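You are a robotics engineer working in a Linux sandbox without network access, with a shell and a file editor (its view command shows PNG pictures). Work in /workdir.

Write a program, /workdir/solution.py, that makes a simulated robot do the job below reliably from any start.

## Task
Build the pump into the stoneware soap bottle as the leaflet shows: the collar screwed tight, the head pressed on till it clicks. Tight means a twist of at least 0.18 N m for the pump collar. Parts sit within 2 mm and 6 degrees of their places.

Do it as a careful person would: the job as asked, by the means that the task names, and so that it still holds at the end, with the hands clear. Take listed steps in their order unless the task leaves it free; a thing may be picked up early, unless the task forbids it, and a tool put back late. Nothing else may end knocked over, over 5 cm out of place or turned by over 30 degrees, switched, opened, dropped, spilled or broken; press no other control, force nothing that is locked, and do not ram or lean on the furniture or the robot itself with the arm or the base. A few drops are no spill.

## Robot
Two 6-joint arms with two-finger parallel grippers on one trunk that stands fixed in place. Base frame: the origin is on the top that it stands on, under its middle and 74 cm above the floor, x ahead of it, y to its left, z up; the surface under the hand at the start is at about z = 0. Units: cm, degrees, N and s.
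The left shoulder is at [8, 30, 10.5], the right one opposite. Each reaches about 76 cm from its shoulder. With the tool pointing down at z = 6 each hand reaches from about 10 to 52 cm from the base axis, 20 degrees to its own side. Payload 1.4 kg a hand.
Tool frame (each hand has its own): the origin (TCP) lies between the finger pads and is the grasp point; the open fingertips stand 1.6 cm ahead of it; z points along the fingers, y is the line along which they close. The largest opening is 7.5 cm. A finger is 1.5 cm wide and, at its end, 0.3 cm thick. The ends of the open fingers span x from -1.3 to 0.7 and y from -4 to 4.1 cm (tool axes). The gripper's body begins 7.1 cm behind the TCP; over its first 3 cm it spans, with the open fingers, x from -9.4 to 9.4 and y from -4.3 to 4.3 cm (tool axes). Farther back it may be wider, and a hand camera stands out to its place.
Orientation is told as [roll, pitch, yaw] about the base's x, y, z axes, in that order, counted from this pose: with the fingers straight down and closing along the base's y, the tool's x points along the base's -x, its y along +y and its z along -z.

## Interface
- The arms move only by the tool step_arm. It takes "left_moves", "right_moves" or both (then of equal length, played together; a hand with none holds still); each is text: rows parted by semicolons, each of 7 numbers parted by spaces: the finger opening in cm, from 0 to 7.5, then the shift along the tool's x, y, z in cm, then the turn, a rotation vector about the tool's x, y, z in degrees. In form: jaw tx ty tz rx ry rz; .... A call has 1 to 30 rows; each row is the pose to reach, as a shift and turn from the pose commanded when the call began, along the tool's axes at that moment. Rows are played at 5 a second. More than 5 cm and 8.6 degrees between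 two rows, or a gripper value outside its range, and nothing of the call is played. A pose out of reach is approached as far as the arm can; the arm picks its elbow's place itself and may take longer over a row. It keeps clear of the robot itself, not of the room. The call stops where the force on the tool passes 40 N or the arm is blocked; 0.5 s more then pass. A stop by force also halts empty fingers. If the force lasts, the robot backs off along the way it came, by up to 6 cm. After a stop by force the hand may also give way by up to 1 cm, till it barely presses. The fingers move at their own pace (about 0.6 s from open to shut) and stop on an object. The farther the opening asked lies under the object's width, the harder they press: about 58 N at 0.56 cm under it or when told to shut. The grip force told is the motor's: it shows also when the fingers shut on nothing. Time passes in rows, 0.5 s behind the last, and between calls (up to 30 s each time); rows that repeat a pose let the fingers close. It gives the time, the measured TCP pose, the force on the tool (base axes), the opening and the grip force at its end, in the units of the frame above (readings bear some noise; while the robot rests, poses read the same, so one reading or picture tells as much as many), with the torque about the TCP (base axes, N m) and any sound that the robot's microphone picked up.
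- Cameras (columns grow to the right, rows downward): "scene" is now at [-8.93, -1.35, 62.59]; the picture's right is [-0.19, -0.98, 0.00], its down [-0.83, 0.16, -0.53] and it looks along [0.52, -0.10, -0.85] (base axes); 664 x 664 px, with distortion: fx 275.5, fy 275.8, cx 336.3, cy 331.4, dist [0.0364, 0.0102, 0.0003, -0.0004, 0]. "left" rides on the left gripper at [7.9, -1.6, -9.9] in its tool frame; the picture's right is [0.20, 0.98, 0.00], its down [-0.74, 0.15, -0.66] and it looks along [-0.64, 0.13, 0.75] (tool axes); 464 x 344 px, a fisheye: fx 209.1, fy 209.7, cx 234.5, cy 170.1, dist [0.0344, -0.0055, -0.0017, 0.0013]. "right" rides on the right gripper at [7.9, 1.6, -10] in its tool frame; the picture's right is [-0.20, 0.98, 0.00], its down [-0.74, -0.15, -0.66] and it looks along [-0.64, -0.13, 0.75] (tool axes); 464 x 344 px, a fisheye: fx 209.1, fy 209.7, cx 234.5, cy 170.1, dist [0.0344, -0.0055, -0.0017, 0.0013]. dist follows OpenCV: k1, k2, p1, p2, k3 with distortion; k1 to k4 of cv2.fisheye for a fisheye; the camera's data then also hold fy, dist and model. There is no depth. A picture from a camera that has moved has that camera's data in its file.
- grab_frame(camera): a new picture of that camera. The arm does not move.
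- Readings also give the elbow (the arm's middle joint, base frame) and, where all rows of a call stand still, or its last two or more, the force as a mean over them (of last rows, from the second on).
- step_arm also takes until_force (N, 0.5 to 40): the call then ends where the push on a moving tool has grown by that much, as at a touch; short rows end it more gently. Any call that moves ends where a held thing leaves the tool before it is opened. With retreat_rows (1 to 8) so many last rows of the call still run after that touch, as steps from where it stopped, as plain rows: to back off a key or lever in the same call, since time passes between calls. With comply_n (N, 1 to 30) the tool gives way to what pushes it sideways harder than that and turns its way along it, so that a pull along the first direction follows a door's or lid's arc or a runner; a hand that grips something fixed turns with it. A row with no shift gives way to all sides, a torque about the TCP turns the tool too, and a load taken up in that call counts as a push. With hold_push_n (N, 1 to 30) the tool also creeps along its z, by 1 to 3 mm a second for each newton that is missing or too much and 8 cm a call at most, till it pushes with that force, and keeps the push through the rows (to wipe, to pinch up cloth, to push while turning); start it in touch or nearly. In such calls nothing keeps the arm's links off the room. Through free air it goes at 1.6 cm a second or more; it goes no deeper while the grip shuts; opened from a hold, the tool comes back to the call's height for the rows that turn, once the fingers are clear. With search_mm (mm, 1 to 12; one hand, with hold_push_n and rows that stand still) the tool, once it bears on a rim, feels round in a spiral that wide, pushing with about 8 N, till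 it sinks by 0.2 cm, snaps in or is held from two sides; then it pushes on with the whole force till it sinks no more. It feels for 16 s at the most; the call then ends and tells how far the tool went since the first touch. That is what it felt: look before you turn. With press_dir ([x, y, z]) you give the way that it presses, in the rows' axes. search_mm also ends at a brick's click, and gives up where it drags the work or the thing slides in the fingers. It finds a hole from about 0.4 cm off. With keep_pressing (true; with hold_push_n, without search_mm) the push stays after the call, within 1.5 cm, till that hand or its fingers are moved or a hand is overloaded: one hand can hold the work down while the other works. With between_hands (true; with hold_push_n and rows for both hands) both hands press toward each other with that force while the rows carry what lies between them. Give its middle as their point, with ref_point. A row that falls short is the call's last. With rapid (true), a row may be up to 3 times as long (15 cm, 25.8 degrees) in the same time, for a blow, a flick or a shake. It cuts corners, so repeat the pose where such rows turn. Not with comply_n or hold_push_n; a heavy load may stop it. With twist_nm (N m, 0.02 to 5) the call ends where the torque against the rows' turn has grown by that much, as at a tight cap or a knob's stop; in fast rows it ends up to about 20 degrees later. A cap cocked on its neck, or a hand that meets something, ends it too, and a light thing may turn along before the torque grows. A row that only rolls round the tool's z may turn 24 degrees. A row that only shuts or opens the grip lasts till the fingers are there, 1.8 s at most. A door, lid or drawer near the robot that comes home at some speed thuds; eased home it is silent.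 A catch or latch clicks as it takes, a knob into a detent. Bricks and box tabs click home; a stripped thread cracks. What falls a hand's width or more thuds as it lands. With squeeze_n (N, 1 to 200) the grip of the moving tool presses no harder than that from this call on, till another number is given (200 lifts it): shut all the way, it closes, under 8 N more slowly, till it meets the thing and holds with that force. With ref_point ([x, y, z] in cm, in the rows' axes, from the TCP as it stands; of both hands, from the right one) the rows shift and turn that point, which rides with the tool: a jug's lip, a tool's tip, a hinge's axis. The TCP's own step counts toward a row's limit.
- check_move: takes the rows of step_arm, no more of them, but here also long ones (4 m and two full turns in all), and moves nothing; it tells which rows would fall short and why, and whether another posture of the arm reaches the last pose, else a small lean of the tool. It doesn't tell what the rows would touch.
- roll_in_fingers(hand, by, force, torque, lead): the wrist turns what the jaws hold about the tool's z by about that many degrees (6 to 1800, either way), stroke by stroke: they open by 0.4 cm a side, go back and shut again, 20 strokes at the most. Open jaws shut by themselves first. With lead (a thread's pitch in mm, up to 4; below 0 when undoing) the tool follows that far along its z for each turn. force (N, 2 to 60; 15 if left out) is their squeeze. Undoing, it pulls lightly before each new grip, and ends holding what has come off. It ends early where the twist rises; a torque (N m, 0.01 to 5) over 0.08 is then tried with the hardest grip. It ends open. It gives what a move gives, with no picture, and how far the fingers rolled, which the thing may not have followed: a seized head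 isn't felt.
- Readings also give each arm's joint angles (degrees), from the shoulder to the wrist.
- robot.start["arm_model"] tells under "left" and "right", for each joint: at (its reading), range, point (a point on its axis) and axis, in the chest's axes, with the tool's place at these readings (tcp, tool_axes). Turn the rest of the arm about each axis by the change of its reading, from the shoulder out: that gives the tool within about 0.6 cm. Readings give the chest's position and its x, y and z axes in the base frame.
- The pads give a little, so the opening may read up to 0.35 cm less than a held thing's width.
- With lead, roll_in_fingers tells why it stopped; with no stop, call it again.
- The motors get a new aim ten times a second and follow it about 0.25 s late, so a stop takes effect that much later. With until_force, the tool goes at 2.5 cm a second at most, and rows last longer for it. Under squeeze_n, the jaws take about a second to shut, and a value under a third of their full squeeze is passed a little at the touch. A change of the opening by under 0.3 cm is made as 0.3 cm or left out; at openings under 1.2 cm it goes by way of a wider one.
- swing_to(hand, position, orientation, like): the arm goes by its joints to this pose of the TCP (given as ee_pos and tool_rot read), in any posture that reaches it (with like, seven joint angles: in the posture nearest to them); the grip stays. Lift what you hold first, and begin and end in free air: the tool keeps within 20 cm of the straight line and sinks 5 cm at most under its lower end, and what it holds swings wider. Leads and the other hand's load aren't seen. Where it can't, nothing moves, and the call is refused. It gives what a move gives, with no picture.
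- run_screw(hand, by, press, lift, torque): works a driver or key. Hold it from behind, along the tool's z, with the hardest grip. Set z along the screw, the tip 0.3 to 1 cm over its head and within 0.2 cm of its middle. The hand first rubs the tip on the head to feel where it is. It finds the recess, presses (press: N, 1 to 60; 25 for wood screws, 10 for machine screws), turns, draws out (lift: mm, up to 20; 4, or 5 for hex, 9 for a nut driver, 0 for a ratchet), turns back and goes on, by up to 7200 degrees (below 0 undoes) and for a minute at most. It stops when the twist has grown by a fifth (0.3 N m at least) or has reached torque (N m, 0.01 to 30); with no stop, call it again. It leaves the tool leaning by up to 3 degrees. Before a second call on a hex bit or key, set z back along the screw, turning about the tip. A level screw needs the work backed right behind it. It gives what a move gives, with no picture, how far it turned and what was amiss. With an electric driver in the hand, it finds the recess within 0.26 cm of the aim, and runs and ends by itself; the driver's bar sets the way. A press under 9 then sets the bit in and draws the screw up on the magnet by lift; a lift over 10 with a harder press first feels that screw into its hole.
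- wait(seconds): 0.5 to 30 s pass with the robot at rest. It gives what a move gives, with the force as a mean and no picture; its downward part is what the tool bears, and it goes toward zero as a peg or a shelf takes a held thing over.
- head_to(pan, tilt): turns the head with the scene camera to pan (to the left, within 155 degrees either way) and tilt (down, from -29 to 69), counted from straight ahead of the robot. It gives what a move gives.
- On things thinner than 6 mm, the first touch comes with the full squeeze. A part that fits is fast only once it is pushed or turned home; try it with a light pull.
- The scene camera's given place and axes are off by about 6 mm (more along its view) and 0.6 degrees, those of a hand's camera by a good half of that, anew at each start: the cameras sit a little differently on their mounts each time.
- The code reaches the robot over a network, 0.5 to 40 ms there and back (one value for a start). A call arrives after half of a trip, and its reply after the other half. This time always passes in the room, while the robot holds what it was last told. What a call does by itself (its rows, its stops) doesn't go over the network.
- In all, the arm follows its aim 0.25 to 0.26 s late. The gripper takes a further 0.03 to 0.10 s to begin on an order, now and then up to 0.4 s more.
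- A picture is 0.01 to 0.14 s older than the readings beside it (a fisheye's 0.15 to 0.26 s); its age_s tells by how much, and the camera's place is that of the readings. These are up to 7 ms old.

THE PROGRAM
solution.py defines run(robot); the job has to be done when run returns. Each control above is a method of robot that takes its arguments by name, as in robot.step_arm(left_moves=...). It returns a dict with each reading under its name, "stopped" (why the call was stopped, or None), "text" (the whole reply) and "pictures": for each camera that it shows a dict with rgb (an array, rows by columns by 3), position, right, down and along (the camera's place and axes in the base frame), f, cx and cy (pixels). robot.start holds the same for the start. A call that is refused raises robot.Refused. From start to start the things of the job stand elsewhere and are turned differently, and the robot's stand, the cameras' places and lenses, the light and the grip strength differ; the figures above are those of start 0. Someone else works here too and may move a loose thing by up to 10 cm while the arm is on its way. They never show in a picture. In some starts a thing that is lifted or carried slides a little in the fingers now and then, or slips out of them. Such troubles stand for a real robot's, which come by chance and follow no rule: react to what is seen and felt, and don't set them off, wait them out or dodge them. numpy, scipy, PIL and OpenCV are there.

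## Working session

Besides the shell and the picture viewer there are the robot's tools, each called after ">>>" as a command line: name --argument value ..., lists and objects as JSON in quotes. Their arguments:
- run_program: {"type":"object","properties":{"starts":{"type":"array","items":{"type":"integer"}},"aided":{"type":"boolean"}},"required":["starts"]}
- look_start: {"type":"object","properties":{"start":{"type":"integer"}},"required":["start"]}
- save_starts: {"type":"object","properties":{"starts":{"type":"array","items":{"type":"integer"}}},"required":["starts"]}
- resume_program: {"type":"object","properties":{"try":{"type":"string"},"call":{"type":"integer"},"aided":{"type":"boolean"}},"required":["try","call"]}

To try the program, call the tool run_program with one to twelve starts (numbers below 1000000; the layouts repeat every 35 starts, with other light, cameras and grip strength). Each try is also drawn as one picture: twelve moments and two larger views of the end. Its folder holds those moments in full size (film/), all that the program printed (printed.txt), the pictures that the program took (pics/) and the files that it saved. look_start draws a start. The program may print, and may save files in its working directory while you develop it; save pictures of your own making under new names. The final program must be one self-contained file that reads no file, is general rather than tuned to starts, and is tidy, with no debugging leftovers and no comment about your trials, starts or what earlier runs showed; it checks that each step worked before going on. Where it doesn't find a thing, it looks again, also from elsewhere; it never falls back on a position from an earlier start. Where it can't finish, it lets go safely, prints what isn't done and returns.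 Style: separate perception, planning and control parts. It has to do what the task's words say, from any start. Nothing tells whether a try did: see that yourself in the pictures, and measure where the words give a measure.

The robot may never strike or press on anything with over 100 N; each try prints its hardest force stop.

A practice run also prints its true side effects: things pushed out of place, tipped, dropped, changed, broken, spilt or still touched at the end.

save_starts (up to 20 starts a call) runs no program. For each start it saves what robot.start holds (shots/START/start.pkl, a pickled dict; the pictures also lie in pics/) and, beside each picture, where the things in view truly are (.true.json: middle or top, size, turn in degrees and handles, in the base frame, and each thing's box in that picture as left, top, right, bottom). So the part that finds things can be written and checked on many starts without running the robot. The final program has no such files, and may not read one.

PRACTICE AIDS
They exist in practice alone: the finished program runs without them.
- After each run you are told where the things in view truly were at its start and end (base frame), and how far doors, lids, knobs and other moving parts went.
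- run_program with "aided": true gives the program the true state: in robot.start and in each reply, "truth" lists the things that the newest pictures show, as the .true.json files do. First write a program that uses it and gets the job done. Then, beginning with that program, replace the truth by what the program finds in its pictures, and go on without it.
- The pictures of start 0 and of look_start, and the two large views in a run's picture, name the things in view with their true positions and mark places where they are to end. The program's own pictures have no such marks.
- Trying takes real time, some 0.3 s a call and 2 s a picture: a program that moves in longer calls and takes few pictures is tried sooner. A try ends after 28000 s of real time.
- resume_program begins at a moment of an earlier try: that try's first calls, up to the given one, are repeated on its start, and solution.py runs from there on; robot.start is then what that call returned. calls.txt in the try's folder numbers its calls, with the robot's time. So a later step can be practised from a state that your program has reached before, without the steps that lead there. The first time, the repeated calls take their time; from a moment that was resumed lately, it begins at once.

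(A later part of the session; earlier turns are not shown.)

```bash
cd /workdir && cat src/30_vision.py src/31_kinds.py src/32_calibration.py
```

```text
# ======================================================================================
# PERCEPTION 1: pictures, and fitting known shapes to their edges
# ======================================================================================


def spread(shift, turn):
    """Covariance of a pose with these deviations in cm and degrees."""
    return np.diag(np.r_[np.ones(3) * shift, np.ones(3) * turn] ** 2)


class Body:
    """Something with a pose. It may ride on a carrier: `seat` is then its pose on that, and
    `cov` says how well the seat is known."""

    carrier = None

    @property
    def pose(self):
        return self.seat if self.carrier is None else self.carrier.pose @ self.seat

    @pose.setter
    def pose(self, at):
        self.seat = at if self.carrier is None else inverse(self.carrier.pose) @ at

    @property
    def position(self):
        return self.pose[:3, 3]

    def ride(self, carrier):
        at, self.carrier = self.pose, carrier
        self.pose = at

    def carriers(self):
        return [self] if self.carrier is None else [self, *self.carrier.carriers()]


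class Picture(Body):
    """A picture with its lens and the camera's pose."""

    def __init__(self, data):
        self.rgb = np.ascontiguousarray(data["rgb"], np.float32)
        self.focal = np.array([data["f"], data["fy"]])
        self.centre = np.array([data["cx"], data["cy"]])
        self.dist = data["dist"]
        self.fisheye = data["model"] == "fisheye"
        u, _, vt = np.linalg.svd(np.column_stack([data["right"], data["down"], data["along"]]))
        self.pose = pose(data["position"], u @ vt)
        self.cov = spread(0.8, 0.8)
        self.camera = self.backdrop = None
        self.screens, self.bottles = [], []  # the arms and the bottle as they stood for it

    @property
    def eye(self):
        return self.pose[:3, 3]

    def _lens(self, p):
        k = self.dist
        if self.fisheye:
            r = np.hypot(p[..., 0], p[..., 1]) + 1e-9
            t = np.arctan2(r, p[..., 2])
            return p[..., :2] * (t * np.polyval([k[3], k[2], k[1], k[0], 1], t * t) / r)[..., None]
        x, y = np.moveaxis(p[..., :2] / np.maximum(p[..., 2:], 1e-3), -1, 0)
        r2 = x * x + y * y
        gain = np.polyval([k[4], k[1], k[0], 1], r2)
        return np.stack([x * gain + 2 * k[2] * x * y + k[3] * (r2 + 2 * x * x),
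                         y * gain + 2 * k[3] * x * y + k[2] * (r2 + 2 * y * y)], -1)

    def project(self, points):
        return self._lens((points - self.eye) @ self.pose[:3, :3]) * self.focal + self.centre

    def covers(self, pixels, border=3):
        inside = ((pixels > border) & (pixels < np.array(self.rgb.shape[1::-1]) - 1 - border)).all(-1)
        if self.fisheye:
            inside &= np.linalg.norm(pixels - self.centre, axis=-1) < 231 - border
        return inside

    def sees(self, points, margin=0.0):
        """Which points are in the picture and not behind the robot's arms, nor within margin (radians) of them."""
        seen = self.covers(self.project(points))
        for screen in self.screens:
            seen[seen] = ~screen.hides(self.eye, points[seen], margin)
        return seen

    def sample(self, pixels, image=None):
        image = self.rgb if image is None else image
        flat = np.clip(pixels, -9, 9999).reshape(-1, 2).astype(np.float32)
        rows = np.resize(flat, (len(flat) // 1024 + 1, 1024, 2)) if len(flat) else np.zeros((1, 1, 2), np.float32)
        values = cv2.remap(image, rows, None, cv2.INTER_LINEAR, borderMode=cv2.BORDER_REPLICATE)
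        return values.reshape(-1, *image.shape[2:])[:len(flat)].reshape(pixels.shape[:-1] + image.shape[2:])

    def across(self, points, normals, offsets):
        """Colours along the normals of an outline, at these offsets in pixels: on three lines side by side."""
        start = self.project(points)
        size = np.linalg.norm(points - self.eye, axis=1, keepdims=True) / self.focal[0]
        out = self.project(points + normals * size) - start
        line = start[:, None] + offsets[:, None] * out[:, None]
        side = unit(out[:, None, ::-1] * [1, -1])
        return np.array([self.sample(line + k * side) for k in (-1, 0, 1)])


class Thing(Body):
    """Something of a known kind."""

    def __init__(self, kind, at, cov=None):
        self.kind, self.pose = kind, np.array(at, float)
        self.cov = spread(0.5, 10) if cov is None else cov
        self.points = self.support = 0

    @property
    def axis(self):
        return self.pose[:3, 2]

    def distance(self, points):
        local = apply(inverse(self.pose), points)
        return np.min([solid.distance(local) for solid in self.kind.solids], axis=0)

    def hides(self, eye, points, swell=-0.025):
        """Which points lie behind this thing, grown by swell, as seen from eye."""
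        rays = unit(eye - points)
        middle = apply(self.pose, self.kind.middle) - points
        ahead = (middle * rays).sum(-1)
        near = (np.linalg.norm(middle - ahead[..., None] * rays, axis=-1) < self.kind.radius + swell) \
            & (ahead > -self.kind.radius)
        points, rays = points[near], rays[near]
        way = np.maximum(ahead[near] - self.kind.radius, 0.12)
        inside = np.zeros(len(way), bool)
        for _ in range(16):
            gap = self.distance(points + way[:, None] * rays)
            inside |= gap < swell
            way += np.maximum(gap, 0.1)
        near[near] = inside
        return near

    def outline(self, picture, others=(), spacing=2.0):
        """The visible points of the outline in a picture, and their normals."""
        step = spacing * np.linalg.norm(picture.eye - self.position) / picture.focal[0]
        eye = apply(inverse(self.pose), picture.eye)
        points, normals = map(np.vstack, zip(*[solid.outline(eye, step) for solid in self.kind.solids]))
        points, normals = apply(self.pose, points), normals @ self.pose[:3, :3].T
        probes = points + normals * 0.04
        seen = picture.sees(probes)
        for thing in (self, *others):
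            seen[seen] = ~thing.hides(picture.eye, probes[seen])
        return points[seen], normals[seen]


class Edges:
    """The edges that a picture has near a thing's outline, and how clear they are (0 to 1).
    `rates` tells by how many pixels each point of the outline moves out as the bodies move."""

    def __init__(self, thing, picture, reach, bodies=(), screens=()):
        self.thing, self.reach = thing, reach
        self.points, normals = thing.outline(picture, screens)
        offsets = np.arange(-reach - 2.5, reach + 2.6, 0.5)
        lines = picture.across(self.points, normals, offsets)
        self.colours, self.offsets = lines.mean(0), offsets[5:-5]
        tone = np.sqrt(self.colours + 10)
        slope = np.linalg.norm(tone[:, 2:] - tone[:, :-2], axis=2)
        peak = slope[:, 4:-4]
        self.clear = peak / (peak + thing.kind.contrast) * (peak >= np.maximum(slope[:, 3:-5], slope[:, 5:-3]))
        self.clear *= thing.kind.borders(self.colours[:, 1:-9], self.colours[:, 9:-1])
        slant = np.linalg.norm(np.sqrt(lines[2] + 10) - np.sqrt(lines[0] + 10), axis=2)[:, 5:-5] / 2
        self.clear /= 1 + (slant / (0.4 * peak + 0.08)) ** 4
        scale = picture.focal[0] / np.linalg.norm(self.points - picture.eye, axis=1, keepdims=True)
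        moving = thing.carriers()
        self.rates = np.hstack([np.zeros((len(scale), 0))] + [
            np.hstack([normals, np.cross(self.points - body.position, normals) * RAD]) * scale
            * ((body in moving) - (body is picture)) for body in bodies])

    def nearest(self, guess, width):
        """For each point, how far out the best edge near the guess lies, and how clear it is."""
        best = (self.clear * np.exp(-0.4 * ((self.offsets - np.c_[guess]) / width) ** 2)).argmax(1)
        rows = np.arange(len(best))
        change = np.diff(self.colours[rows[:, None], best[:, None] + np.arange(2, 9)], axis=1)
        weight = np.maximum((change * unit(change[:, 2] + change[:, 3])[:, None]).sum(2), 0) ** 2 + 1e-9
        return self.offsets[best] + weight @ np.arange(-1.25, 1.3, 0.5) / weight.sum(1), self.clear[rows, best]

    def likeliest(self, step, cov):
        """The shift of the whole outline, of those that cov allows round step, that meets most edges."""
        modes, sizes, _ = np.linalg.svd(self.rates @ np.linalg.cholesky(cov), full_matrices=False)
        pixels = np.minimum(sizes / np.sqrt(len(modes)), self.reach / 2)
        modes, pixels = (modes * np.sqrt(len(modes)) * pixels)[:, pixels > 0.2], pixels[pixels > 0.2]
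        best, start = np.zeros((1, len(pixels))), self.rates @ step
        random, widest = np.random.default_rng(0), int(np.clip(150 * np.prod(1 + pixels), 200, 8000))
        for count, scatter, blur, keep in ((widest, 1.3, 1.4, 40), (60, 1.2, 1.0, 12), (60, 0.5, 0.8, 4), (60, 0.2, 0.7, 1)):
            scatter = scatter if count == widest else np.minimum(scatter / pixels, 0.5)
            tried = np.vstack([best, *(best + scatter * random.normal(size=(count, *best.shape)))])
            table = np.pad(self.clear, ((0, 0), (6, 6)))
            table = np.max([np.roll(table, k, 1) * np.exp(-(k / blur) ** 2 / 8) for k in range(-5, 6)], axis=0)
            stride = 1 + len(modes) // (120 if count == widest else 300)
            rows = np.arange(0, len(modes), stride)
            cells = ((start[rows] + tried @ modes[rows].T + self.reach) * 2 + 6.5).astype(int)
            score = table[rows, np.clip(cells, 0, table.shape[1] - 1)].sum(1) * stride
            best = tried[np.argsort((tried ** 2).sum(1) - score)[:keep]]
        return start + modes @ best[0]


def weigh(clear, misses, width):
    return 1.5 * clear ** 2 / (1 + (misses / width) ** 2) ** 1.5


def search(outlines, information):
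    """Matches outlines as wholes, one after the other, so that each narrows the search for the next."""
    pull, matches = np.zeros(len(information)), []
    for edges in outlines:
        cov = np.linalg.inv(information)
        guess = edges.likeliest(cov @ pull, cov)
        offsets, clear = edges.nearest(guess, 1.2)
        weighted = edges.rates.T * weigh(clear, offsets - guess, 1.0) / 4
        information, pull = information + weighted @ edges.rates, pull + weighted @ offsets
        matches.append((offsets, clear))
    return matches, np.linalg.solve(information, pull)


def fit(things, pictures, reaches=(6, 3, 2, 2), others=()):
    """Moves things and cameras, each within its covariance, till outlines lie on edges.
    Each thing is told its `support`: the share of its outline that was found."""
    bodies = sorted([*things, *pictures], key=lambda body: len(body.carriers()))
    seats = [body.seat for body in bodies]
    prior = block_diag(*[np.linalg.inv(body.cov + 1e-10 * np.eye(6)) for body in bodies])
    for thing in things:
        thing.points = thing.support = 0
    for reach in reaches:
        outlines = [Edges(thing, picture, reach, bodies,
                          [other for other in (*things, *others) if other is not thing and other.kind.opaque])
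                    for thing in things for picture in pictures]
        outlines = [edges for edges in outlines if len(edges.points)]
        if not outlines:
            return
        if reach > 3:
            (matches, step), widths = search(outlines, prior), [1.5, 1.2, 1.0, 1.0]
        else:
            matches, step = [edges.nearest(0, reach) for edges in outlines], np.zeros(len(prior))
            widths = np.array([1.0, 0.6, 0.4, 0.3, 0.3]) * reach
        offsets, clear = np.hstack(matches)
        rates = np.vstack([edges.rates for edges in outlines])
        away = np.concatenate([difference(body.pose, body.pose @ inverse(body.seat) @ seat)
                               for body, seat in zip(bodies, seats)])
        for width in widths:
            weighted = rates.T * weigh(clear, offsets - rates @ step, width)
            information = weighted @ rates + prior
            step = np.linalg.solve(information, weighted @ offsets - prior @ away)
        for body, twist in zip(bodies, step.reshape(-1, 6)):
            body.pose = moved(body.pose, twist)
    cov = np.linalg.inv(information)
    for i, body in enumerate(bodies):
        body.cov = cov[6 * i:6 * i + 6, 6 * i:6 * i + 6]
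    found = (np.abs(offsets - rates @ step) < 0.9) & (clear > 0.3)
    for thing in things:
        own = np.concatenate([np.full(len(edges.points), edges.thing is thing) for edges in outlines])
        thing.points, thing.support = own.sum(), found[own].sum() / (own.sum() + 3)


def soft(value, width):
    """0 well below zero, 1 well above it."""
    return 0.5 + 0.5 * np.tanh(value / width)


def blueness(rgb):
    return np.log((rgb[..., 2] + 8) / (rgb[..., 0] + 8))


def any_borders(inner, outer):
    return 1.0


def board_borders(inner, outer):
    return (soft(blueness(inner) + 0.03, 0.06) * soft(-0.08 - blueness(outer), 0.06)
            * soft(blueness(inner) - blueness(outer) - 0.25, 0.08)
            * soft(np.minimum(inner.max(-1), outer.max(-1)) - 50, 10))


def black_borders(inner, outer):
    return soft(outer.max(-1) / (inner.max(-1) + 10) - 1.35, 0.15) * soft(120 - inner.max(-1), 15)


def white_borders(inner, outer):
    return soft(0.3 - np.abs(blueness(inner) + 0.05), 0.05) * soft(inner.max(-1) - 30, 12)


def blue_borders(inner, outer):
    return soft(blueness(inner) - 0.45, 0.1) * soft(blueness(inner) - blueness(outer) - 0.15, 0.08)


def brass_borders(inner, outer):
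    return soft(-0.1 - blueness(inner), 0.1) * soft(blueness(outer) - blueness(inner), 0.15)


def wood_borders(inner, outer):
    return soft(-0.25 - blueness(inner), 0.08) * soft(blueness(outer) - blueness(inner) - 0.2, 0.1)


class Kind:
    """What is known of a thing: its solids, and how its edges look."""

    def __init__(self, name, solids, borders, contrast=0.5, opaque=True):
        self.name, self.solids, self.borders, self.contrast, self.opaque = name, solids, borders, contrast, opaque
        self.shell = np.vstack([solid.shell() for solid in solids])
        self.middle = (self.shell.min(0) + self.shell.max(0)) / 2
        self.radius = np.linalg.norm(self.shell - self.middle, axis=1).max() + 0.1


def tube(start, end, radius):
    """A closed cylinder between two points."""
    start, end = np.array(start, float), np.array(end, float)
    length = np.linalg.norm(end - start)
    return Lathe([(0, 0), (radius, 0), (radius, length), (0, length)], pose(start, rot_between(UP, end - start)))


BOARD = Kind("board", [Slab()], board_borders, 0.2)
BOTTLE = Kind("bottle", [Lathe([(0, 0), (2.75, 0), (2.9, 0.15), (2.9, 8.0), (2.77, 8.45), (2.3, 8.76), (1.47, 8.82),
                                (1.47, 10.35), (1.42, 10.4), (1.14, 10.4), (1.14, 6), (0, 6)], creases=[9])],
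              white_borders)
GASKET = Kind("gasket", [Lathe([(1.1, 0), (1.41, 0), (1.46, 0.05), (1.46, 0.22), (1.41, 0.27), (1.1, 0.27)])],
              black_borders)
BARREL = Kind("barrel", [Lathe([(0, 0), (0.3, 0), (0.3, 5.12), (1.07, 5.81), (1.07, 9.7), (1.455, 9.7), (1.455, 10),
                                (1.065, 10), (1.065, 10.79), (0.82, 10.79), (0.82, 7.1), (0, 7.1)], creases=[9])],
              white_borders, 0.3)
BALL = Kind("ball", [Lathe([(0.6 * np.sin(a), -0.6 * np.cos(a)) for a in np.linspace(0, np.pi, 13)])], any_borders)
SPRING = Kind("spring", [tube([0, 0, 0], [0, 0, 2.2], 0.72)], any_borders, opaque=False)
PISTON = Kind("piston", [Lathe([(0, 0), (0.7, 0), (0.745, 0.05), (0.745, 0.9), (0.7, 0.96), (0.49, 0.96), (0.49, 3.54),
                                (0.45, 3.58), (0, 3.58)])], blue_borders)
COLLAR = Kind("collar", [Lathe([(1.57, 0), (1.88, 0), (1.88, 2.56), (1.83, 2.61), (1.27, 2.61), (1.27, 2.93),
                                (0.56, 2.93), (0.56, 2.3), (1.57, 2.3)], creases=[6])], brass_borders)
HEAD = Kind("head", [Lathe([(0.52, 0), (0.85, 0), (0.85, 0.96), (1.16, 0.96), (1.28, 1.08), (1.28, 2.02), (1.1, 2.2),
                            (0, 2.2), (0, 0.95), (0.52, 0.95)]),
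                     tube([1.1, 0, 1.63], [3.75, 0, 1.63], 0.32), tube([3.65, 0, 1.66], [4.2, 0, 1.25], 0.32)],
            brass_borders)


def finger_pair(gap):
    return Kind("fingers", [loft(*[(z, x0, x1, side * (y0 + gap / 2), side * (y1 + gap / 2))
                                   for z, x0, x1, y0, y1 in sections])
                            for side in (1, -1) for sections in (FINGER_TIP, FINGER_ROOT)], black_borders, 0.3)


def peg(radius, height):
    return Kind("peg", [tube([0, 0, 0], [0, 0, height], radius)], wood_borders)


BLOCK = Kind("block", [loft((0, -2, 2, -2, 2), (3.6, -2, 2, -2, 2))], wood_borders)
PEG_SEATS = {GASKET: (-5.5, 7.5, 2.12), BALL: (-6.0, -8.0, 2.95)}  # on the board, as are the fixtures' places
FIXTURES = [(BLOCK, (6, 13)), (peg(1.12, 0.9), PEG_SEATS[GASKET][:2]), (peg(0.6, 1.15), PEG_SEATS[BALL][:2]),
            (peg(0.42, 0.82), (-4.5, 14)), (peg(0.42, 0.6), (5.5, -14))]


# ======================================================================================
# PERCEPTION 2: where the hands and their cameras truly are
# ======================================================================================

CAMERA_MOUNT = {"left": pose([7.91, -1.64, -10.0], rot([-34.36, -27.96, 74.69])),
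                "right": pose([7.88, 1.63, -9.92], rot([-29.50, -36.24, 96.81]))}
STIFFNESS = np.array([1.4, 1.4, 1.4, 0.17, 0.17, 0.17])  # N m a degree
PLAY_TORQUE = np.array([0.3, 0.3, 0.3, 0.1, 0.1, 0.1])  # N m that take up a joint's play


def weight_torques(hand, q):
    points, axes, tool = chain(hand, q)
    middles = np.vstack([points[0], (points[1:4] + points[2:5]) / 2, points[4], apply(tool, [-3.5, 0, -9])])
    masses = np.triu(np.tile([0, 1.47, 0.98, 0.47, 0.4, 0.7], (6, 1)))
    levers = masses @ middles - masses.sum(1, keepdims=True) * points
    return (np.cross(levers, -0.0981 * UP) * axes).sum(1)


class Calibration:
    """Learns from pictures of the board how an arm differs from its readings: the seat of its
    base and of its camera, and each joint's offset, sag and play. `lag` is command less reading."""

    MEAN = np.r_[0, 0, -0.2, 0, -0.8, np.zeros(8), 0.4, -0.4, 0, 0, 0,
                 0, 0.02, 0.02, 0.3, 0.24, 0.2, 0.15, 0.15, 0.1, 0.15, 0.2, 0.27]
    DEVIATION = np.r_[3, 2, 1.5, 0.4, 0.5, 0.7, 0.45, 0.35, 0.5, [0.3] * 3, 0.5, 0.8, 0.7, 3.5, 2.0, 3.0,
                      0.01, 0.05, 0.08, 0.18, 0.15, 0.1, 0.06, 0.1, 0.08, 0.07, 0.07, 0.1]
    START_DOUBT = np.array([0.9, 0.6, 0.2])  # how far the TCP may be from its first reading

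    def __init__(self, hand, start):
        self.hand, self.start = hand, start
        self.values = self.MEAN.copy()
        self.sightings, self.finger_sightings = [], []
        self._solve()

    @property
    def base(self):
        return pose(shoulder(self.hand) + self.values[:3], rot(self.values[3:6])) @ pose(-shoulder(self.hand))

    @property
    def mount(self):
        return moved(CAMERA_MOUNT[self.hand], self.values[6:12])

    def _terms(self, q, lag):
        weight = weight_torques(self.hand, q)
        return np.hstack([np.eye(6), np.diag(weight), np.diag(np.tanh((weight - STIFFNESS * lag) / PLAY_TORQUE))])

    def errors(self, q, lag):
        """True joint angles less their readings."""
        return self._terms(q, lag) @ self.values[12:]

    def tool(self, q, lag):
        return self.base @ forward(self.hand, q + self.errors(q, lag))

    def _riding(self, q, terms, seat):
        """The pose of something seated on the tool, its rates by the values, and its scatter."""
        points, axes, tool = chain(self.hand, q + terms @ self.values[12:])
        base = self.base
        points, axes, tool = apply(base, points), axes @ base[:3, :3].T, base @ tool
        place = tool @ seat
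        by_joint = twists_about(axes, points, place[:3, 3])
        rates = np.hstack([np.eye(6, 3), twists_about(np.eye(3), points[:1], place[:3, 3]),
                           np.kron(np.eye(2), tool[:3, :3]), by_joint @ terms])
        return place, rates, by_joint @ by_joint.T * 0.07 ** 2 + spread(0.015, 0.03)

    def camera(self, q, lag):
        """The camera's pose and its covariance."""
        camera, rates, scatter = self._riding(q, self._terms(q, lag), self.mount)
        return camera, rates @ self.cov @ rates.T + scatter

    @staticmethod
    def _evidence(picture, expected, cov):
        """What a fit has added to a camera's expected pose: a matrix and a vector of information."""
        before = np.linalg.inv(cov)
        return picture.pose, np.linalg.inv(picture.cov) - before, before @ difference(picture.pose, expected)

    def learn_board(self, q, lag, picture, expected, cov):
        self.sightings.append((q, self._terms(q, lag), *self._evidence(picture, expected, cov)))
        self._solve()

    def learn_fingers(self, picture, expected, cov):
        self.finger_sightings.append(self._evidence(picture, expected, cov))
        self._solve()

    def _solve(self):
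        for _ in range(3 if len(self.sightings) < 8 else 1):
            information = np.diag(self.DEVIATION ** -2.0)
            pull = information @ (self.MEAN - self.values)
            tool, rates, _ = self._riding(self.start, self._terms(self.start, 0), np.eye(4))
            rates[:, 6:12] = 0
            weighted = rates[:3].T / self.START_DOUBT ** 2
            information += weighted @ rates[:3]
            pull += weighted @ (forward(self.hand, self.start) - tool)[:3, 3]
            for seen, matrix, vector in self.finger_sightings:
                share = 1 / len(self.finger_sightings)
                information[6:12, 6:12] += share * matrix
                pull[6:12] += share * (vector - matrix @ difference(self.mount, seen))
            for q, terms, seen, matrix, vector in self.sightings:
                camera, rates, scatter = self._riding(q, terms, self.mount)
                soften = np.linalg.inv(np.eye(6) + matrix @ scatter)
                force = soften @ (vector - matrix @ difference(camera, seen))
                trust = 1 if len(self.sightings) < 8 else 1 / (1 + force @ scatter @ force / 15)
                information += trust * rates.T @ soften @ matrix @ rates
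                pull += trust * rates.T @ force
            self.cov = np.linalg.inv(information)
            self.values = self.values + self.cov @ pull
```

```bash
cd /workdir && cat src/34_eyes.py src/36_finder.py
```

```text
class Eyes:
    """Takes pictures and pins each of them to the board, whose place defines the world."""

    def __init__(self, link):
        self.link, self.arms = link, link.arms
        self.room = None
        self.scene = None

    def find_board(self, picture):
        """The largest blue patch on the table, as a board with its long side facing the robot."""
        x, y = np.meshgrid(np.arange(5, 65, 0.25), np.arange(-45, 45, 0.25), indexing="ij")
        colours = picture.sample(picture.project(np.stack([x, y, np.full_like(x, BOARD_TOP)], -1)))
        blue = (blueness(colours) > 0.04) & (colours.max(-1) > 50)
        blue = cv2.morphologyEx(blue.astype(np.uint8), cv2.MORPH_OPEN, np.ones((9, 9)))
        count, labels, stats, _ = cv2.connectedComponentsWithStats(blue)
        if count < 2:
            return None
        patch = labels == 1 + stats[1:, cv2.CC_STAT_AREA].argmax()
        middle, size, turn = cv2.minAreaRect(np.column_stack([x[patch], y[patch]]).astype(np.float32))
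        turn = wrap(2 * (turn + 90 * (size[0] > size[1]))) / 2
        board = Thing(BOARD, pose([*middle, 0], rot_z(turn)), spread([2, 2, 0], [0, 0, 5]))
        fit([board], [picture], (10, 6, 4, 2, 2))
        board.cov = spread(0, 0)
        return board if board.support > 0.3 else None

    def look(self, camera):
        return self.develop(camera, self.link.call("grab_frame", camera=camera)["pictures"][camera])

    def develop(self, camera, data):
        picture = Picture(data)
        picture.camera = camera
        picture.bottles = [copy.copy(thing) for thing in self.room.things.values() if thing.kind is BOTTLE]
        arm = self.arms.get(camera)
        if arm:
            arm.true_to(None)
            picture.pose, picture.cov = arm.calibration.camera(arm.reading, arm.lag)
        elif self.scene is not None and np.allclose(self.scene[0], picture.pose, atol=0.05):
            picture.pose, picture.cov = self.scene[1], self.scene[2] + spread(0.02, 0.02)
        given, cov = picture.pose, picture.cov
        picture.screens = [each.standing for each in self.arms.values()]
        doubt = 3.6 * np.sqrt(4 * np.trace(cov[:3, :3]) + np.trace(cov[3:, 3:]))
        reaches = (30, 20, 10, 5, 3, 2) if doubt > 2.5 and arm else (10, 5, 3, 2) if doubt > 1.2 else (5, 2)
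        board = self.room.board
        fit([board], [picture], reaches, self.room.obstacles())
        if board.support * board.points < 20:
            picture.pose, picture.cov = given, cov
        elif arm:
            arm.calibration.learn_board(arm.reading, arm.lag, picture, given, cov)
            arm.update()
        else:
            self.scene = Picture(data).pose, picture.pose, picture.cov
        if arm:
            arm.true_to(picture.pose @ inverse(arm.calibration.mount))
        picture.screens = [each.standing for each in self.arms.values()]
        return picture

    def learn_fingers(self, picture):
        """Corrects the camera's seat on the hand by where the empty fingers show."""
        arm = self.arms[picture.camera]
        fingers = Thing(finger_pair(arm.gap), np.eye(4), spread(0.02, 0.2))
        view = copy.copy(picture)
        expected, cov = arm.calibration.mount, spread(0.25, 0.25)
        view.pose, view.cov, view.screens = expected, cov, []
        fit([fingers], [view], (8, 5, 3, 2))
        if fingers.support > 0.4:
            arm.calibration.learn_fingers(view, expected, cov)
            arm.update()

    def measure(self, things, pictures, reaches=(6, 3, 2, 2)):
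        """Fits things to pictures, and takes over what that shows of where the hands are."""
        fit(things, pictures, reaches, self.room.obstacles(things))
        self._true_hands(pictures)
        note("measured", things, pictures)

    def _true_hands(self, pictures):
        for picture in pictures:
            if picture.camera in self.arms:
                arm = self.arms[picture.camera]
                arm.true_to(picture.pose @ inverse(arm.calibration.mount))

    def measure_built(self, part, pictures, sink, tilt, across=0.05):
        """Measures how a part sits in the bottle; tells whether it was seen there."""
        shown = self.assembly()
        part.cov = spread([across, across, sink], [tilt, tilt, 5 * (part.kind is HEAD)])
        self.measure(shown, pictures, (10, 4, 2, 2))
        if part.support > 0.3:
            part.home = part.seat
        return part.support > 0.3

    def assembly(self, doubt=0.12):
        """The bottle and the built parts that show, set up for a fit."""
        things, built = self.room.things, self.room.built
        bottle = things["bottle"]
        if not self.room.steadied:
            bottle.pose = pose([*bottle.position[:2], self.room.floor(bottle.position)])
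        bottle.cov = spread([doubt, doubt, 0.01], np.array([0.1, 0.1, 0]) * (5 if self.room.steadied else 1))
        shown = [bottle]
        for name in built[1:]:
            part = things[name]
            if part.kind not in (BALL, SPRING) and (part.kind not in (GASKET, BARREL) or "collar" not in built):
                part.seat, part.cov = part.home, part.play
                shown.append(part)
        return shown

    def sight(self, arm, pictures, unsure=False):
        """Measures a held part against the fingers and the bottle. A part that has slid in the
        fingers is found by a second, wider fit."""
        held, grip = arm.held, arm.pinch.point
        own = next(picture for picture in pictures if picture.camera == arm.hand)
        for picture in pictures:
            picture.screens = [self.arms[OTHER[arm.hand]].standing]
        bodies = [*pictures, *[self.room.things[name] for name in self.room.built], held]
        before = [(body.seat, body.cov) for body in bodies]
        fingers = Thing(finger_pair(arm.gap), arm.tool)
        fingers.ride(own)
        mount, best = fingers.seat, None
        for shift, turn, reaches in (([0.25, 0.03, 0.25], [1.5, 5, 1], (20, 5, 2, 2)),
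                                     ([0.04, 0.03, 0.04], [0.7, 1, 0.5], (10, 3, 2, 2)))[::1 if unsure else -1]:
            for body, (seat, cov) in zip(bodies, before):
                body.seat, body.cov = seat, cov
            fingers.seat, fingers.cov = mount, spread(0.03, 0.1)
            held.carrier, held.seat = fingers, shifted(held.seat, [0, -apply(held.seat, grip)[1], 0])
            lever = np.hstack([np.eye(6, 3), twists_about(np.eye(3), apply(held.pose, [grip]), held.position)])
            lever = lever @ np.kron(np.eye(2), fingers.pose[:3, :3])
            held.cov = lever @ spread(shift, turn) @ lever.T
            things = [*self.assembly(), fingers] + [held] * (held.kind is not BALL)
            fit(things, sorted(pictures, key=lambda picture: picture is own), reaches, self.room.obstacles(things))
            support = things[-1].support
            if best is None or support > best[0] + 0.08:
                best = support, fingers.pose, [(body.seat, body.cov) for body in bodies], things[0].support
            if support > 0.6:
                break
        for body, (seat, cov) in zip(bodies, best[2]):
            body.seat, body.cov = seat, cov
        held.carrier, held.support, things[0].support = arm, best[0], best[3]
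        self._true_hands(pictures)
        arm.true_to(best[1])
        note("measured", [thing for thing in things if thing is not fingers], pictures)


# ======================================================================================
# PERCEPTION 3: finding loose things by their colour and silhouette
# ======================================================================================

# A colour is a mean and a deviation of (blueness, greenness, log brightness), counted from the board's.
WHITE = (-0.21, 0.03, 0.08), (0.06, 0.02, 0.35)
GREY = (-0.16, 0.01, -0.3), (0.09, 0.025, 0.5)
BLUE = (0.85, 0.1, -0.8), (0.3, 0.06, 0.4)
BRASS = (-1.0, 0.24, -0.5), (0.35, 0.08, 0.55)
BLACK = (-0.2, 0, -1.6), (0.3, 0.05, 0.45)
BOARD_COLOURS = [((0, 0, 0), (0.035, 0.012, 0.15)), ((0.02, 0, -0.4), (0.06, 0.025, 0.35))]
TABLE_COLOURS = [((0, 0, 0), (0.055, 0.015, 0.13)), ((-0.14, 0.03, -0.4), (0.12, 0.03, 0.3))]
TABLE_TONE = np.array([-0.54, 0.08, 0])
BRINK_COLOUR = (-0.2, 0.03, -0.2), (0.2, 0.03, 0.4)

# tilts: how the thing may lie; discs: its dark holes and even faces, as (height, radius, facing up or down, is a hole)
Looks = namedtuple("Looks", "colour cell tilts discs", defaults=[()])
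LOOKS = {BOTTLE: Looks(WHITE, 0.45, [0]), BARREL: Looks(WHITE, 0.2, [87, 180]),
         COLLAR: Looks(BRASS, 0.18, [0, 25, 90, 180], [(2.93, 0.56, 1, True), (0, 1.5, -1, True)]),
         HEAD: Looks(BRASS, 0.16, [0, 35, 75, 180], [(0, 0.5, -1, True), (2.2, 1.05, 1, False)]),
         PISTON: Looks(BLUE, 0.13, [0, 94, 180]), GASKET: Looks(BLACK, 0.1, [0]),
         BALL: Looks(GREY, 0.1, [0]), SPRING: Looks(GREY, 0.13, [0, 90])}


def tone(rgb):
    red, green, blue = np.moveaxis(np.log(rgb + 8), -1, 0)
    return np.stack([blue - red, green - (red + blue) / 2, (red + green + blue) / 3], -1)


def likelihood(tones, colour):
    mean, deviation = np.array(colour)
    return (1 + (((tones - mean) / deviation) ** 2).sum(-1) / 8) ** -5.5 / deviation.prod()


def skin(kind, spacing):
    """Points just under a thing's surface, about so far apart."""
    axes = [np.arange(low, high, spacing / 2.5) for low, high in zip(kind.shell.min(0) - 0.1, kind.shell.max(0) + 0.1)]
    points = np.stack(np.meshgrid(*axes), -1).reshape(-1, 3)
    depth = -Thing(kind, np.eye(4)).distance(points)
    points = points[(depth > 0.2 * spacing) & (depth < 0.62 * spacing)]
    return points[np.unique((points / spacing).round(), axis=0, return_index=True)[1]].astype(np.float32)


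class Window:
    """A small square of a picture, facing its camera, with each cell's evidence for a kind of thing."""

    def __init__(self, backdrop, kind, middle):
        picture = backdrop.picture
        self.picture, self.eye, self.cell, self.discs = picture, picture.eye, LOOKS[kind].cell, LOOKS[kind].discs
        self.distance = np.linalg.norm(middle - picture.eye)
        self.axes = rot_between(UP, middle - picture.eye)
        self.half = int((1.3 * kind.radius + 1.7) / self.cell)
        steps = np.arange(-self.half, self.half + 1) * self.cell
        points = middle + steps[:, None, None] * self.axes[:, 0] + steps[:, None] * self.axes[:, 1]
        self.evidence = backdrop.evidence(points.reshape(-1, 3), kind)
        self.sharpness = min(1.0, picture.focal[0] / self.distance / 10)
        self.weight = self.sharpness * self.cell ** 2

    def _cells(self, points):
        local = (points - self.eye.astype(np.float32)) @ self.axes.astype(np.float32)
        cells = local[..., :2] * (self.distance / self.cell / local[..., 2:]) + (self.half + 0.5)
        return np.clip(cells, 0, 2 * self.half).astype(int) @ [2 * self.half + 1, 1]

    def silhouettes(self, points):
        """For each set of points, the cells that they cover."""
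        covered = np.zeros((len(points), len(self.evidence)), np.float32)
        covered[np.arange(len(points))[:, None], self._cells(points)] = 1
        return covered

    def _brightness(self, points):
        return tone(self.picture.sample(self.picture.project(points)))[..., 2]

    def scores(self, points, origins, turns):
        """For each way to lie, how well it has its colour in its silhouette and its discs in their places."""
        scores = self.silhouettes(points) @ self.evidence * self.weight
        spokes = np.array([rot_z(turn)[:, 0] for turn in range(0, 360, 30)]) @ turns.transpose(0, 2, 1)
        for height, radius, side, hole in self.discs:
            middles = (origins + height * turns[:, :, 2])[:, None]
            core, inner, rim = (self._brightness(middles + r * spokes) for r in (0.3 * radius, 0.7 * radius, radius + 0.2))
            evidence = self.evidence[self._cells(middles + (radius + 0.2) * hole * spokes)]
            if hole:
                shown = soft(rim - inner - 0.3, 0.25) * (evidence > 0)
            else:
                even = soft(0.06 - np.abs(inner + np.roll(inner, 6, 1) - core - np.roll(core, 6, 1)), 0.03)
                shown = even * soft(np.abs(rim - inner) - 0.08, 0.08) * soft(0.12 - np.abs(inner - core), 0.05)
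            facing = side * (unit(self.eye - middles[:, 0]) * turns[:, :, 2]).sum(1)
            scores += 3 * self.sharpness ** 2 * np.clip(4 * facing - 0.8, 0, 1) * ((shown - 0.35) * (evidence != 0)).mean(1)
        return scores

    def overlap(self, points):
        """How much of one silhouette has the colour, and how much differs, in it and round it."""
        inside = self.silhouettes(points[None])[0]
        size = 2 * int(0.7 / self.cell) + 1
        round_it = cv2.dilate(inside.reshape(2 * self.half + 1, -1), np.ones((size, size))).ravel() - inside
        found, missing = np.maximum(self.evidence, 0), np.maximum(-self.evidence, 0)
        return self.weight * np.array([inside @ found, inside @ missing + round_it @ found, inside.sum()])


def local_median(values, mask, width):
    """The median of the masked values round each cell of a map; where there are none, the median of all."""
    levels = np.linspace(*np.percentile(values[mask], [0.5, 99.5]), 17)
    step = levels[1] - levels[0] + 1e-6
    above = np.clip((values[..., None] - levels) / step + 0.5, 0, 1).astype(np.float32) - 0.5
    votes = cv2.GaussianBlur(above * mask[..., None], (0, 0), width) + 0.03 * above[mask].mean(0)
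    crossing = np.clip(votes[..., :-1] / (votes[..., :-1] - votes[..., 1:] + 1e-9), 0, 1)
    return levels[0] + step * crossing.sum(-1)


class Backdrop:
    """The bare board and table as one picture shows them, under its uneven light."""

    LOW, HIGH, SPACING = np.array([-28.0, -38.0]), np.array([24.0, 38.0]), 0.8

    def __init__(self, room, picture, fallback):
        self.room, self.picture = room, picture
        self.points = self.grid(room, self.SPACING, 0)
        self.tones = tone(picture.sample(picture.project(self.points)))
        self.usual = [np.median(self.tones[mask], 0) if mask.sum() > 100 or fallback is None else fallback.usual[i]
                      for i, mask in enumerate(self._bare())]
        gain = np.clip(TABLE_TONE[0] / (self.usual[1] - self.usual[0])[0], 0.7, 1.6)
        self.gain, self.lights = np.array([gain, gain, 1]), {}

    @classmethod
    def grid(cls, room, spacing, height):
        """Points so high over the board and the table round it."""
        axes = [np.arange(low, high, spacing) for low, high in zip(cls.LOW, cls.HIGH)]
        points = apply(room.board.pose, np.stack(np.meshgrid(*axes, [0], indexing="ij"), -1)[:, :, 0])
        points[..., 2] = room.floor(points) + height
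        return points

    def behind(self, points, skip=None):
        """What lies behind points in the picture: is it board, is it table, is it known at all, and where."""
        room, eye, back = self.room, self.picture.eye, inverse(self.room.board.pose)
        rays = points - eye
< truncated lines 277-290 >
...he grid that show the board, and those that show the table."""
        *surfaces, known, _ = self.behind(self.points.reshape(-1, 3))
        known &= np.linalg.norm(self.points - self.picture.eye, axis=-1).ravel() < 2.3 * self.picture.eye[2]
        return [(known & surface).reshape(self.points.shape[:2]) for surface in surfaces]

    def light(self, places, width):
        """How board and table differ from their usual tone within about width of these places."""
        if width not in self.lights:
            self.lights[width] = [
                np.stack([local_median(self.tones[..., k] - usual[k], mask, width / self.SPACING) for k in range(3)], -1)
                if mask.sum() > 100 else 0 * self.tones for mask, usual in zip(self._bare(), self.usual)]
        cells = np.clip((places - self.LOW) / self.SPACING, 0, np.array(self.tones.shape[:2]) - 1).round().astype(int)
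        return [light[cells[:, 0], cells[:, 1]] * self.gain for light in self.lights[width]]

    def tones_at(self, points):
        return (tone(self.picture.sample(self.picture.project(points))) - self.usual[0]) * self.gain

    def evidence(self, points, kind):
        """For each point: 1 where the picture has a kind's colour, -1 where it shows bare board or table, else 0."""
        tones, table = self.tones_at(points), (self.usual[1] - self.usual[0]) * self.gain
        on_board, on_table, known, places = self.behind(points, kind)
        lights = self.light(places, 2 + kind.radius * (0.6 if kind is BOTTLE else 0.25))
        bare = sum(there * (likelihood(tones - usual - light, lit) + 0.1 * likelihood(tones - usual, lit)
                            + 0.2 * likelihood(tones - usual - light / 2, shaded))
                   for there, usual, light, (lit, shaded)
                   in zip((~on_table, ~on_board), (0, table), lights, (BOARD_COLOURS, TABLE_COLOURS)))
        brink = 20 * likelihood(tones, BRINK_COLOUR) * ~(on_board | on_table)
        light = np.where(on_table[:, None], lights[1], lights[0])
        own = (likelihood(tones, LOOKS[kind].colour) + likelihood(tones - light, LOOKS[kind].colour)) / 2
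        against = 0.5 if kind is SPRING else 1
        return (known * (own / against - bare * against - 0.15) / (own / against + bare + brink + 0.5)).astype(np.float32)


Match = namedtuple("Match", "score fit pose")


def repeats(kind, turns):
    """For each way to lie, how many of those before it are much the same."""
    alike = turns[:, :, 2] @ turns[:, :, 2].T
    if kind is HEAD:
        alike = np.minimum(alike, turns[:, :, 0] @ turns[:, :, 0].T)
    return np.tril((np.abs(alike) if kind is SPRING else alike) > 0.93, -1).sum(1)


class Finder:
    """Finds out where the loose things are and how they lie."""

    def __init__(self, eyes):
        self.eyes, self.room = eyes, eyes.room
        self.skins = {kind: skin(kind, looks.cell * 1.15) for kind, looks in LOOKS.items()}
        self.latest = {}
        self.random = np.random.default_rng(0)

    def backdrop(self, picture):
        if picture.backdrop is None:
            fallback = self.latest.get(picture.camera, self.latest.get("scene"))
            picture.backdrop = self.latest[picture.camera] = Backdrop(self.room, picture, fallback)
        return picture.backdrop

    def find_leaflet(self, picture):
        """The line where the leaflet stands on the table, behind the board."""
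        x, y = np.meshgrid(np.arange(15.5, 30, 0.15), np.arange(-16, 16.1, 1.0))
        points = apply(self.room.board.pose, np.stack([x, y, 0 * x], -1))
        tones = self.backdrop(picture).tones_at(points)
        paper = np.sign(likelihood(tones, GREY) - likelihood(tones - TABLE_TONE, TABLE_COLOURS[0])) * picture.sees(points)
        lines = [(foot, turn, x - foot + y * np.tan(turn * RAD))
                 for foot in np.arange(16.5, 27, 0.15) for turn in np.arange(-12, 12.1, 1.0)]
        foot, turn, _ = max(lines, key=lambda line: (paper * np.sign(line[2]) * (np.abs(line[2]) < 1.2)).sum())
        self.room.leaflet = self.room.board.pose @ pose([foot - 0.4, 0, 0], rot_z(turn) @ rot_y(20))

    def _resting(self, kind, turns, places):
        """A thing so turned, with its centre over these places, lowered on to what is under it:
        its skins, its origins, and by how far its weight misses its support."""
        centre = self.skins[kind].mean(0)
        points = (self.skins[kind] - centre) @ turns.transpose(0, 2, 1).astype(np.float32)
        points[..., :2] += places[:, None].astype(np.float32)
        gaps = points[..., 2] - self.room.floor(points).astype(np.float32)
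        lift = 0.25 * LOOKS[kind].cell - gaps.min(1)
        points[..., 2] += lift[:, None]
        ways = np.array([rot_z(turn)[:2, 0] for turn in range(0, 360, 45)], np.float32)
        props = (points - points.mean(1, keepdims=True))[..., :2] @ ways.T - 5 * np.maximum(gaps + lift[:, None] - 0.15, 0)[..., None]
        return points, np.column_stack([places, lift]) - turns @ centre, np.maximum(-props.max(1).min(1), 0)

    def matches(self, kind, place, pictures):
        """The ways in which a thing could lie near a place, by how well they fill its colour in the pictures."""
        middle = np.r_[place[:2], self.room.floor(place) + (5 if kind is BOTTLE else 1)]
        windows = [Window(self.backdrop(picture), kind, middle) for picture in pictures]
        tilts, seeds = LOOKS[kind].tilts, []
        for tilt, yaw, spin in itertools.product(tilts, range(0, 360, 30), (90, 270)):
            lying = 0 < tilt < 180
            if kind is HEAD and (lying or spin == 90) or spin == 90 and (lying or yaw < 60):
                seeds.append((0, rot_z(yaw) @ rot_y(tilt) @ rot_z(spin), middle[:2]))
        for scatter, keep in ((1, 36), (0.8, 24), (0.7, 16), (0.6, 12), (0.5, 9), (0.35, 7), (0.25, 5), (0.15, 5), (0.1, 5)):
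            noise = self.random.normal(size=(len(seeds), max(16, 150 // len(seeds)), 5)) * scatter
            noise *= self.random.uniform(size=noise.shape) < 0.7
            noise[:, 0] = 0
            twists = noise[..., :3].reshape(-1, 3) * [1, 1, 1.3] * (len(tilts) > 1) * min(14, 35 / kind.radius)
            turns = Rotation.from_rotvec(twists, degrees=True).as_matrix() @ np.repeat([s[1] for s in seeds], noise.shape[1], 0)
            places = np.repeat([s[2] for s in seeds], noise.shape[1], 0) + noise[..., 3:].reshape(-1, 2) * (0.5 + kind.radius / 8)
            points, origins, toppling = self._resting(kind, turns, places)
            scores = sum(window.scores(points, origins, turns) for window in windows)
            scores = (scores - np.abs(scores) * 0.25 * np.tanh(2 * toppling)).reshape(noise.shape[:2])
            best = scores.argmax(1) + np.arange(len(seeds)) * noise.shape[1]
            best = best[np.argsort(-scores.max(1))]
            best = best[np.argsort(repeats(kind, turns[best]), kind="stable")][:keep]
            seeds = [(scores.flat[i], turns[i], places[i]) for i in best]
        return [Match(scores.flat[i], self._fit(windows, points[i]), pose(origins[i], turns[i])) for i in best]

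    @staticmethod
    def _fit(windows, points):
        found, wrong, whole = sum(window.overlap(points) for window in windows)
        return found / (found + wrong + 0.15 * whole)

    def _places(self, kind, pictures, count=3):
        """The likeliest places for a thing, each with the pictures that show it best."""
        spacing = 0.8 if kind is BOTTLE else 0.35
        points = Backdrop.grid(self.room, spacing, {BOTTLE: 4.5, GASKET: 0.2}.get(kind, 0.8))
        total, weights = np.zeros((2, *points.shape[:2]))
        shares = []
        for picture in pictures:
            evidence = self.backdrop(picture).evidence(points.reshape(-1, 3), kind).reshape(total.shape)
            sharp = picture.focal[0] * picture.eye[2] / ((points - picture.eye) ** 2).sum(-1)
            total += evidence * sharp
            weights += np.abs(evidence) * sharp
            shares.append(cv2.blur(np.abs(evidence) * sharp, (7, 7)))
        mean = np.maximum(total / (weights + 1.5), 0).astype(np.float32)
        mean = cv2.GaussianBlur(mean, (0, 0), min(kind.radius / 2.2, 2.2 if kind is BOTTLE else 1.5) / spacing)
        for _ in range(count):
            peak = np.unravel_index(mean.argmax(), mean.shape)
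            if mean[peak] < 0.03:
                return
            best = np.argsort([-share[peak] for share in shares])[:3]
            yield points[peak], [pictures[i] for i in best if shares[i][peak] > 0.5]
            mean[np.linalg.norm((points - points[peak])[..., :2], axis=-1) < max(2, kind.radius)] = 0

    def find(self, kind, pictures):
        """Looks for a thing all over these pictures; tells whether it was found."""
        best = Match(0, 0, None)
        rival = {COLLAR: HEAD, HEAD: COLLAR}.get(kind)
        for place, views in self._places(kind, pictures):
            match = self.matches(kind, place, views)[0] if views else best
            if match.fit > max(0.33, best.fit):
                if rival is None or rival.name in self.room.things or self.matches(rival, place, views)[0].score < match.score:
                    best = match
            if best.fit > 0.6:
                break
        note("found", kind.name, best)
        if best.pose is not None:
            self.room.things.setdefault(kind.name, Thing(kind, best.pose)).pose = best.pose
        return best.pose is not None

    def _skin(self, thing):
        return apply(thing.pose, self.skins[thing.kind]).astype(np.float32)

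    def fill(self, thing, pictures):
        """How much of a thing's silhouette has its colour, and how much of it was seen at all."""
        points = self._skin(thing)
        windows = [Window(self.backdrop(picture), thing.kind, points.mean(0)) for picture in pictures]
        evidence = np.concatenate([window.evidence[window.silhouettes(points[None])[0] > 0] for window in windows])
        return np.maximum(evidence, 0).sum() / (np.abs(evidence).sum() + 1), np.abs(evidence).mean()

    def is_there(self, thing, picture):
        fill, seen = self.fill(thing, [picture])
        note("fill", thing.kind.name, fill, seen)
        return fill > 0.4 or seen < 0.25 or thing.support > 0.6

    def _hover(self, kind, at):
        """How far a thing would be over the board or the table."""
        shell = apply(at, kind.shell)
        return (shell[:, 2] - self.room.floor(shell)).min()

    def is_perched(self, thing):
        return self._hover(thing.kind, thing.pose) > 0.6

    def _ground(self, thing):
        """Has a thing rest on what is under it, squarely if it nearly does; sets its covariance for a fit."""
        kind, middle = thing.kind, apply(thing.pose, thing.kind.middle)
        lying = kind in (SPRING, COLLAR) and abs(thing.axis[2]) < 0.7
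        axis = thing.axis * ([1, 1, 0] if lying else UP)
        square = turned(thing.pose, rot_between(thing.axis, axis), middle)
        square = shifted(square, -UP * self._hover(kind, square))
        foot = apply(square, kind.shell)
        foot = foot[foot[:, 2] < foot[:, 2].min() + 0.05]
        if (angle_between(thing.axis, axis) < (25 if kind in (SPRING, PISTON) else 7)
                and np.mean(foot[:, 2] - self.room.floor(foot) < 0.06) > 0.6):
            thing.pose, doubt = square, spread([0.15, 0.15, 0.03], [0.7, 0.7, 5])
        else:
            thing.pose = shifted(thing.pose, -UP * self._hover(kind, thing.pose))
            doubt = spread([0.15, 0.15, 0.08], min(6, 14 / kind.radius))
        lever = np.hstack([np.eye(6, 3), twists_about(np.eye(3), middle[None], thing.position)])
        thing.cov = lever @ doubt @ lever.T

    def confirm(self, thing, pictures):
        """Finds out from close pictures how exactly a thing lies. Tells whether that is beyond
        doubt; None if the thing is not there."""
        if self.is_perched(thing):
            thing.cov = spread([0.15, 0.15, 0.04], 1.5)
            return thing.carrier is not None or self.refine(thing, pictures[-1]) or None
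        matches = self.matches(thing.kind, self._skin(thing).mean(0), pictures)
        if matches[0].fit < 0.3:
            return None
        tried = []
        for match, repeated in zip(matches, repeats(thing.kind, np.array([match.pose[:3, :3] for match in matches]))):
            if repeated or match.score < 0.8 * matches[0].score:
                continue
            trial, views = Thing(thing.kind, match.pose), [copy.copy(picture) for picture in pictures]
            for reaches in ((5, 3, 2), (3, 2))[:2 * (thing.kind is not BALL)]:
                self._ground(trial)
                fit([trial], views, reaches, self.room.obstacles([thing]))
            tried.append((3 * match.score / matches[0].score + trial.support, trial))
            note("rival", thing.kind.name, match, trial)
        tried.sort(key=lambda pair: -pair[0])
        thing.pose = tried[0][1].pose
        self._ground(thing)
        standing = abs(thing.axis[2]) > 0.999
        if thing.kind is not BALL:
            self.eyes.measure([thing], pictures, (3, 2, 2))
        clear = len(tried) == 1 or tried[0][0] > tried[1][0] + 0.2 / len(pictures)
        return clear and (standing or len(pictures) > 1)

    def refine(self, thing, picture):
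        """A last look at a thing whose pose is known well; tells whether it is still there."""
        if thing.kind is not BALL:
            thing.cov = thing.cov + spread(0.04, 0.3)
            self.eyes.measure([thing], [picture], (4, 3, 2))
        return self.is_there(thing, picture)

    def is_inside(self, kind, picture):
        """Whether a picture from above shows the ball or the spring in the barrel. The empty throat
        is black; the ball shows grey inside a black ring, which the spring then covers."""
        bottle = self.room.things["bottle"].pose
        circle = np.array([rot_z(turn)[:, 0] for turn in range(0, 360, 15)])

        def brightness(middle, radius, share=50):
            return np.percentile(picture.sample(picture.project(apply(bottle, middle + radius * circle))).mean(-1), share)

        core = brightness(UP * 7.6, 0.25)
        ring = min(brightness(np.array([x, y, 7.6]), radius, 65) for radius in (0.58, 0.63, 0.68)
                   for x, y in itertools.product(np.arange(-0.2, 0.21, 0.05), repeat=2))
        note("inside", kind, ring / core, core / brightness(UP * 11.79, 0.95))
        return core > 0.15 * brightness(UP * 11.79, 0.95) if kind is BALL else ring > 0.55 * core

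    def bottle_has_moved(self):
        """Looks at the bottle with the scene camera, and follows it if someone has moved it."""
        bottle, picture = self.room.things["bottle"], self.eyes.look("scene")
        before, (fill, seen) = bottle.pose, self.fill(bottle, [picture])
        if seen > 0.15 and fill < 0.85 and self.find(BOTTLE, [picture]):
            if np.linalg.norm(bottle.position - before[:3, 3]) > 1.2 and self.fill(bottle, [picture])[0] > fill + 0.1:
                return True
        bottle.pose = before
        return False
```

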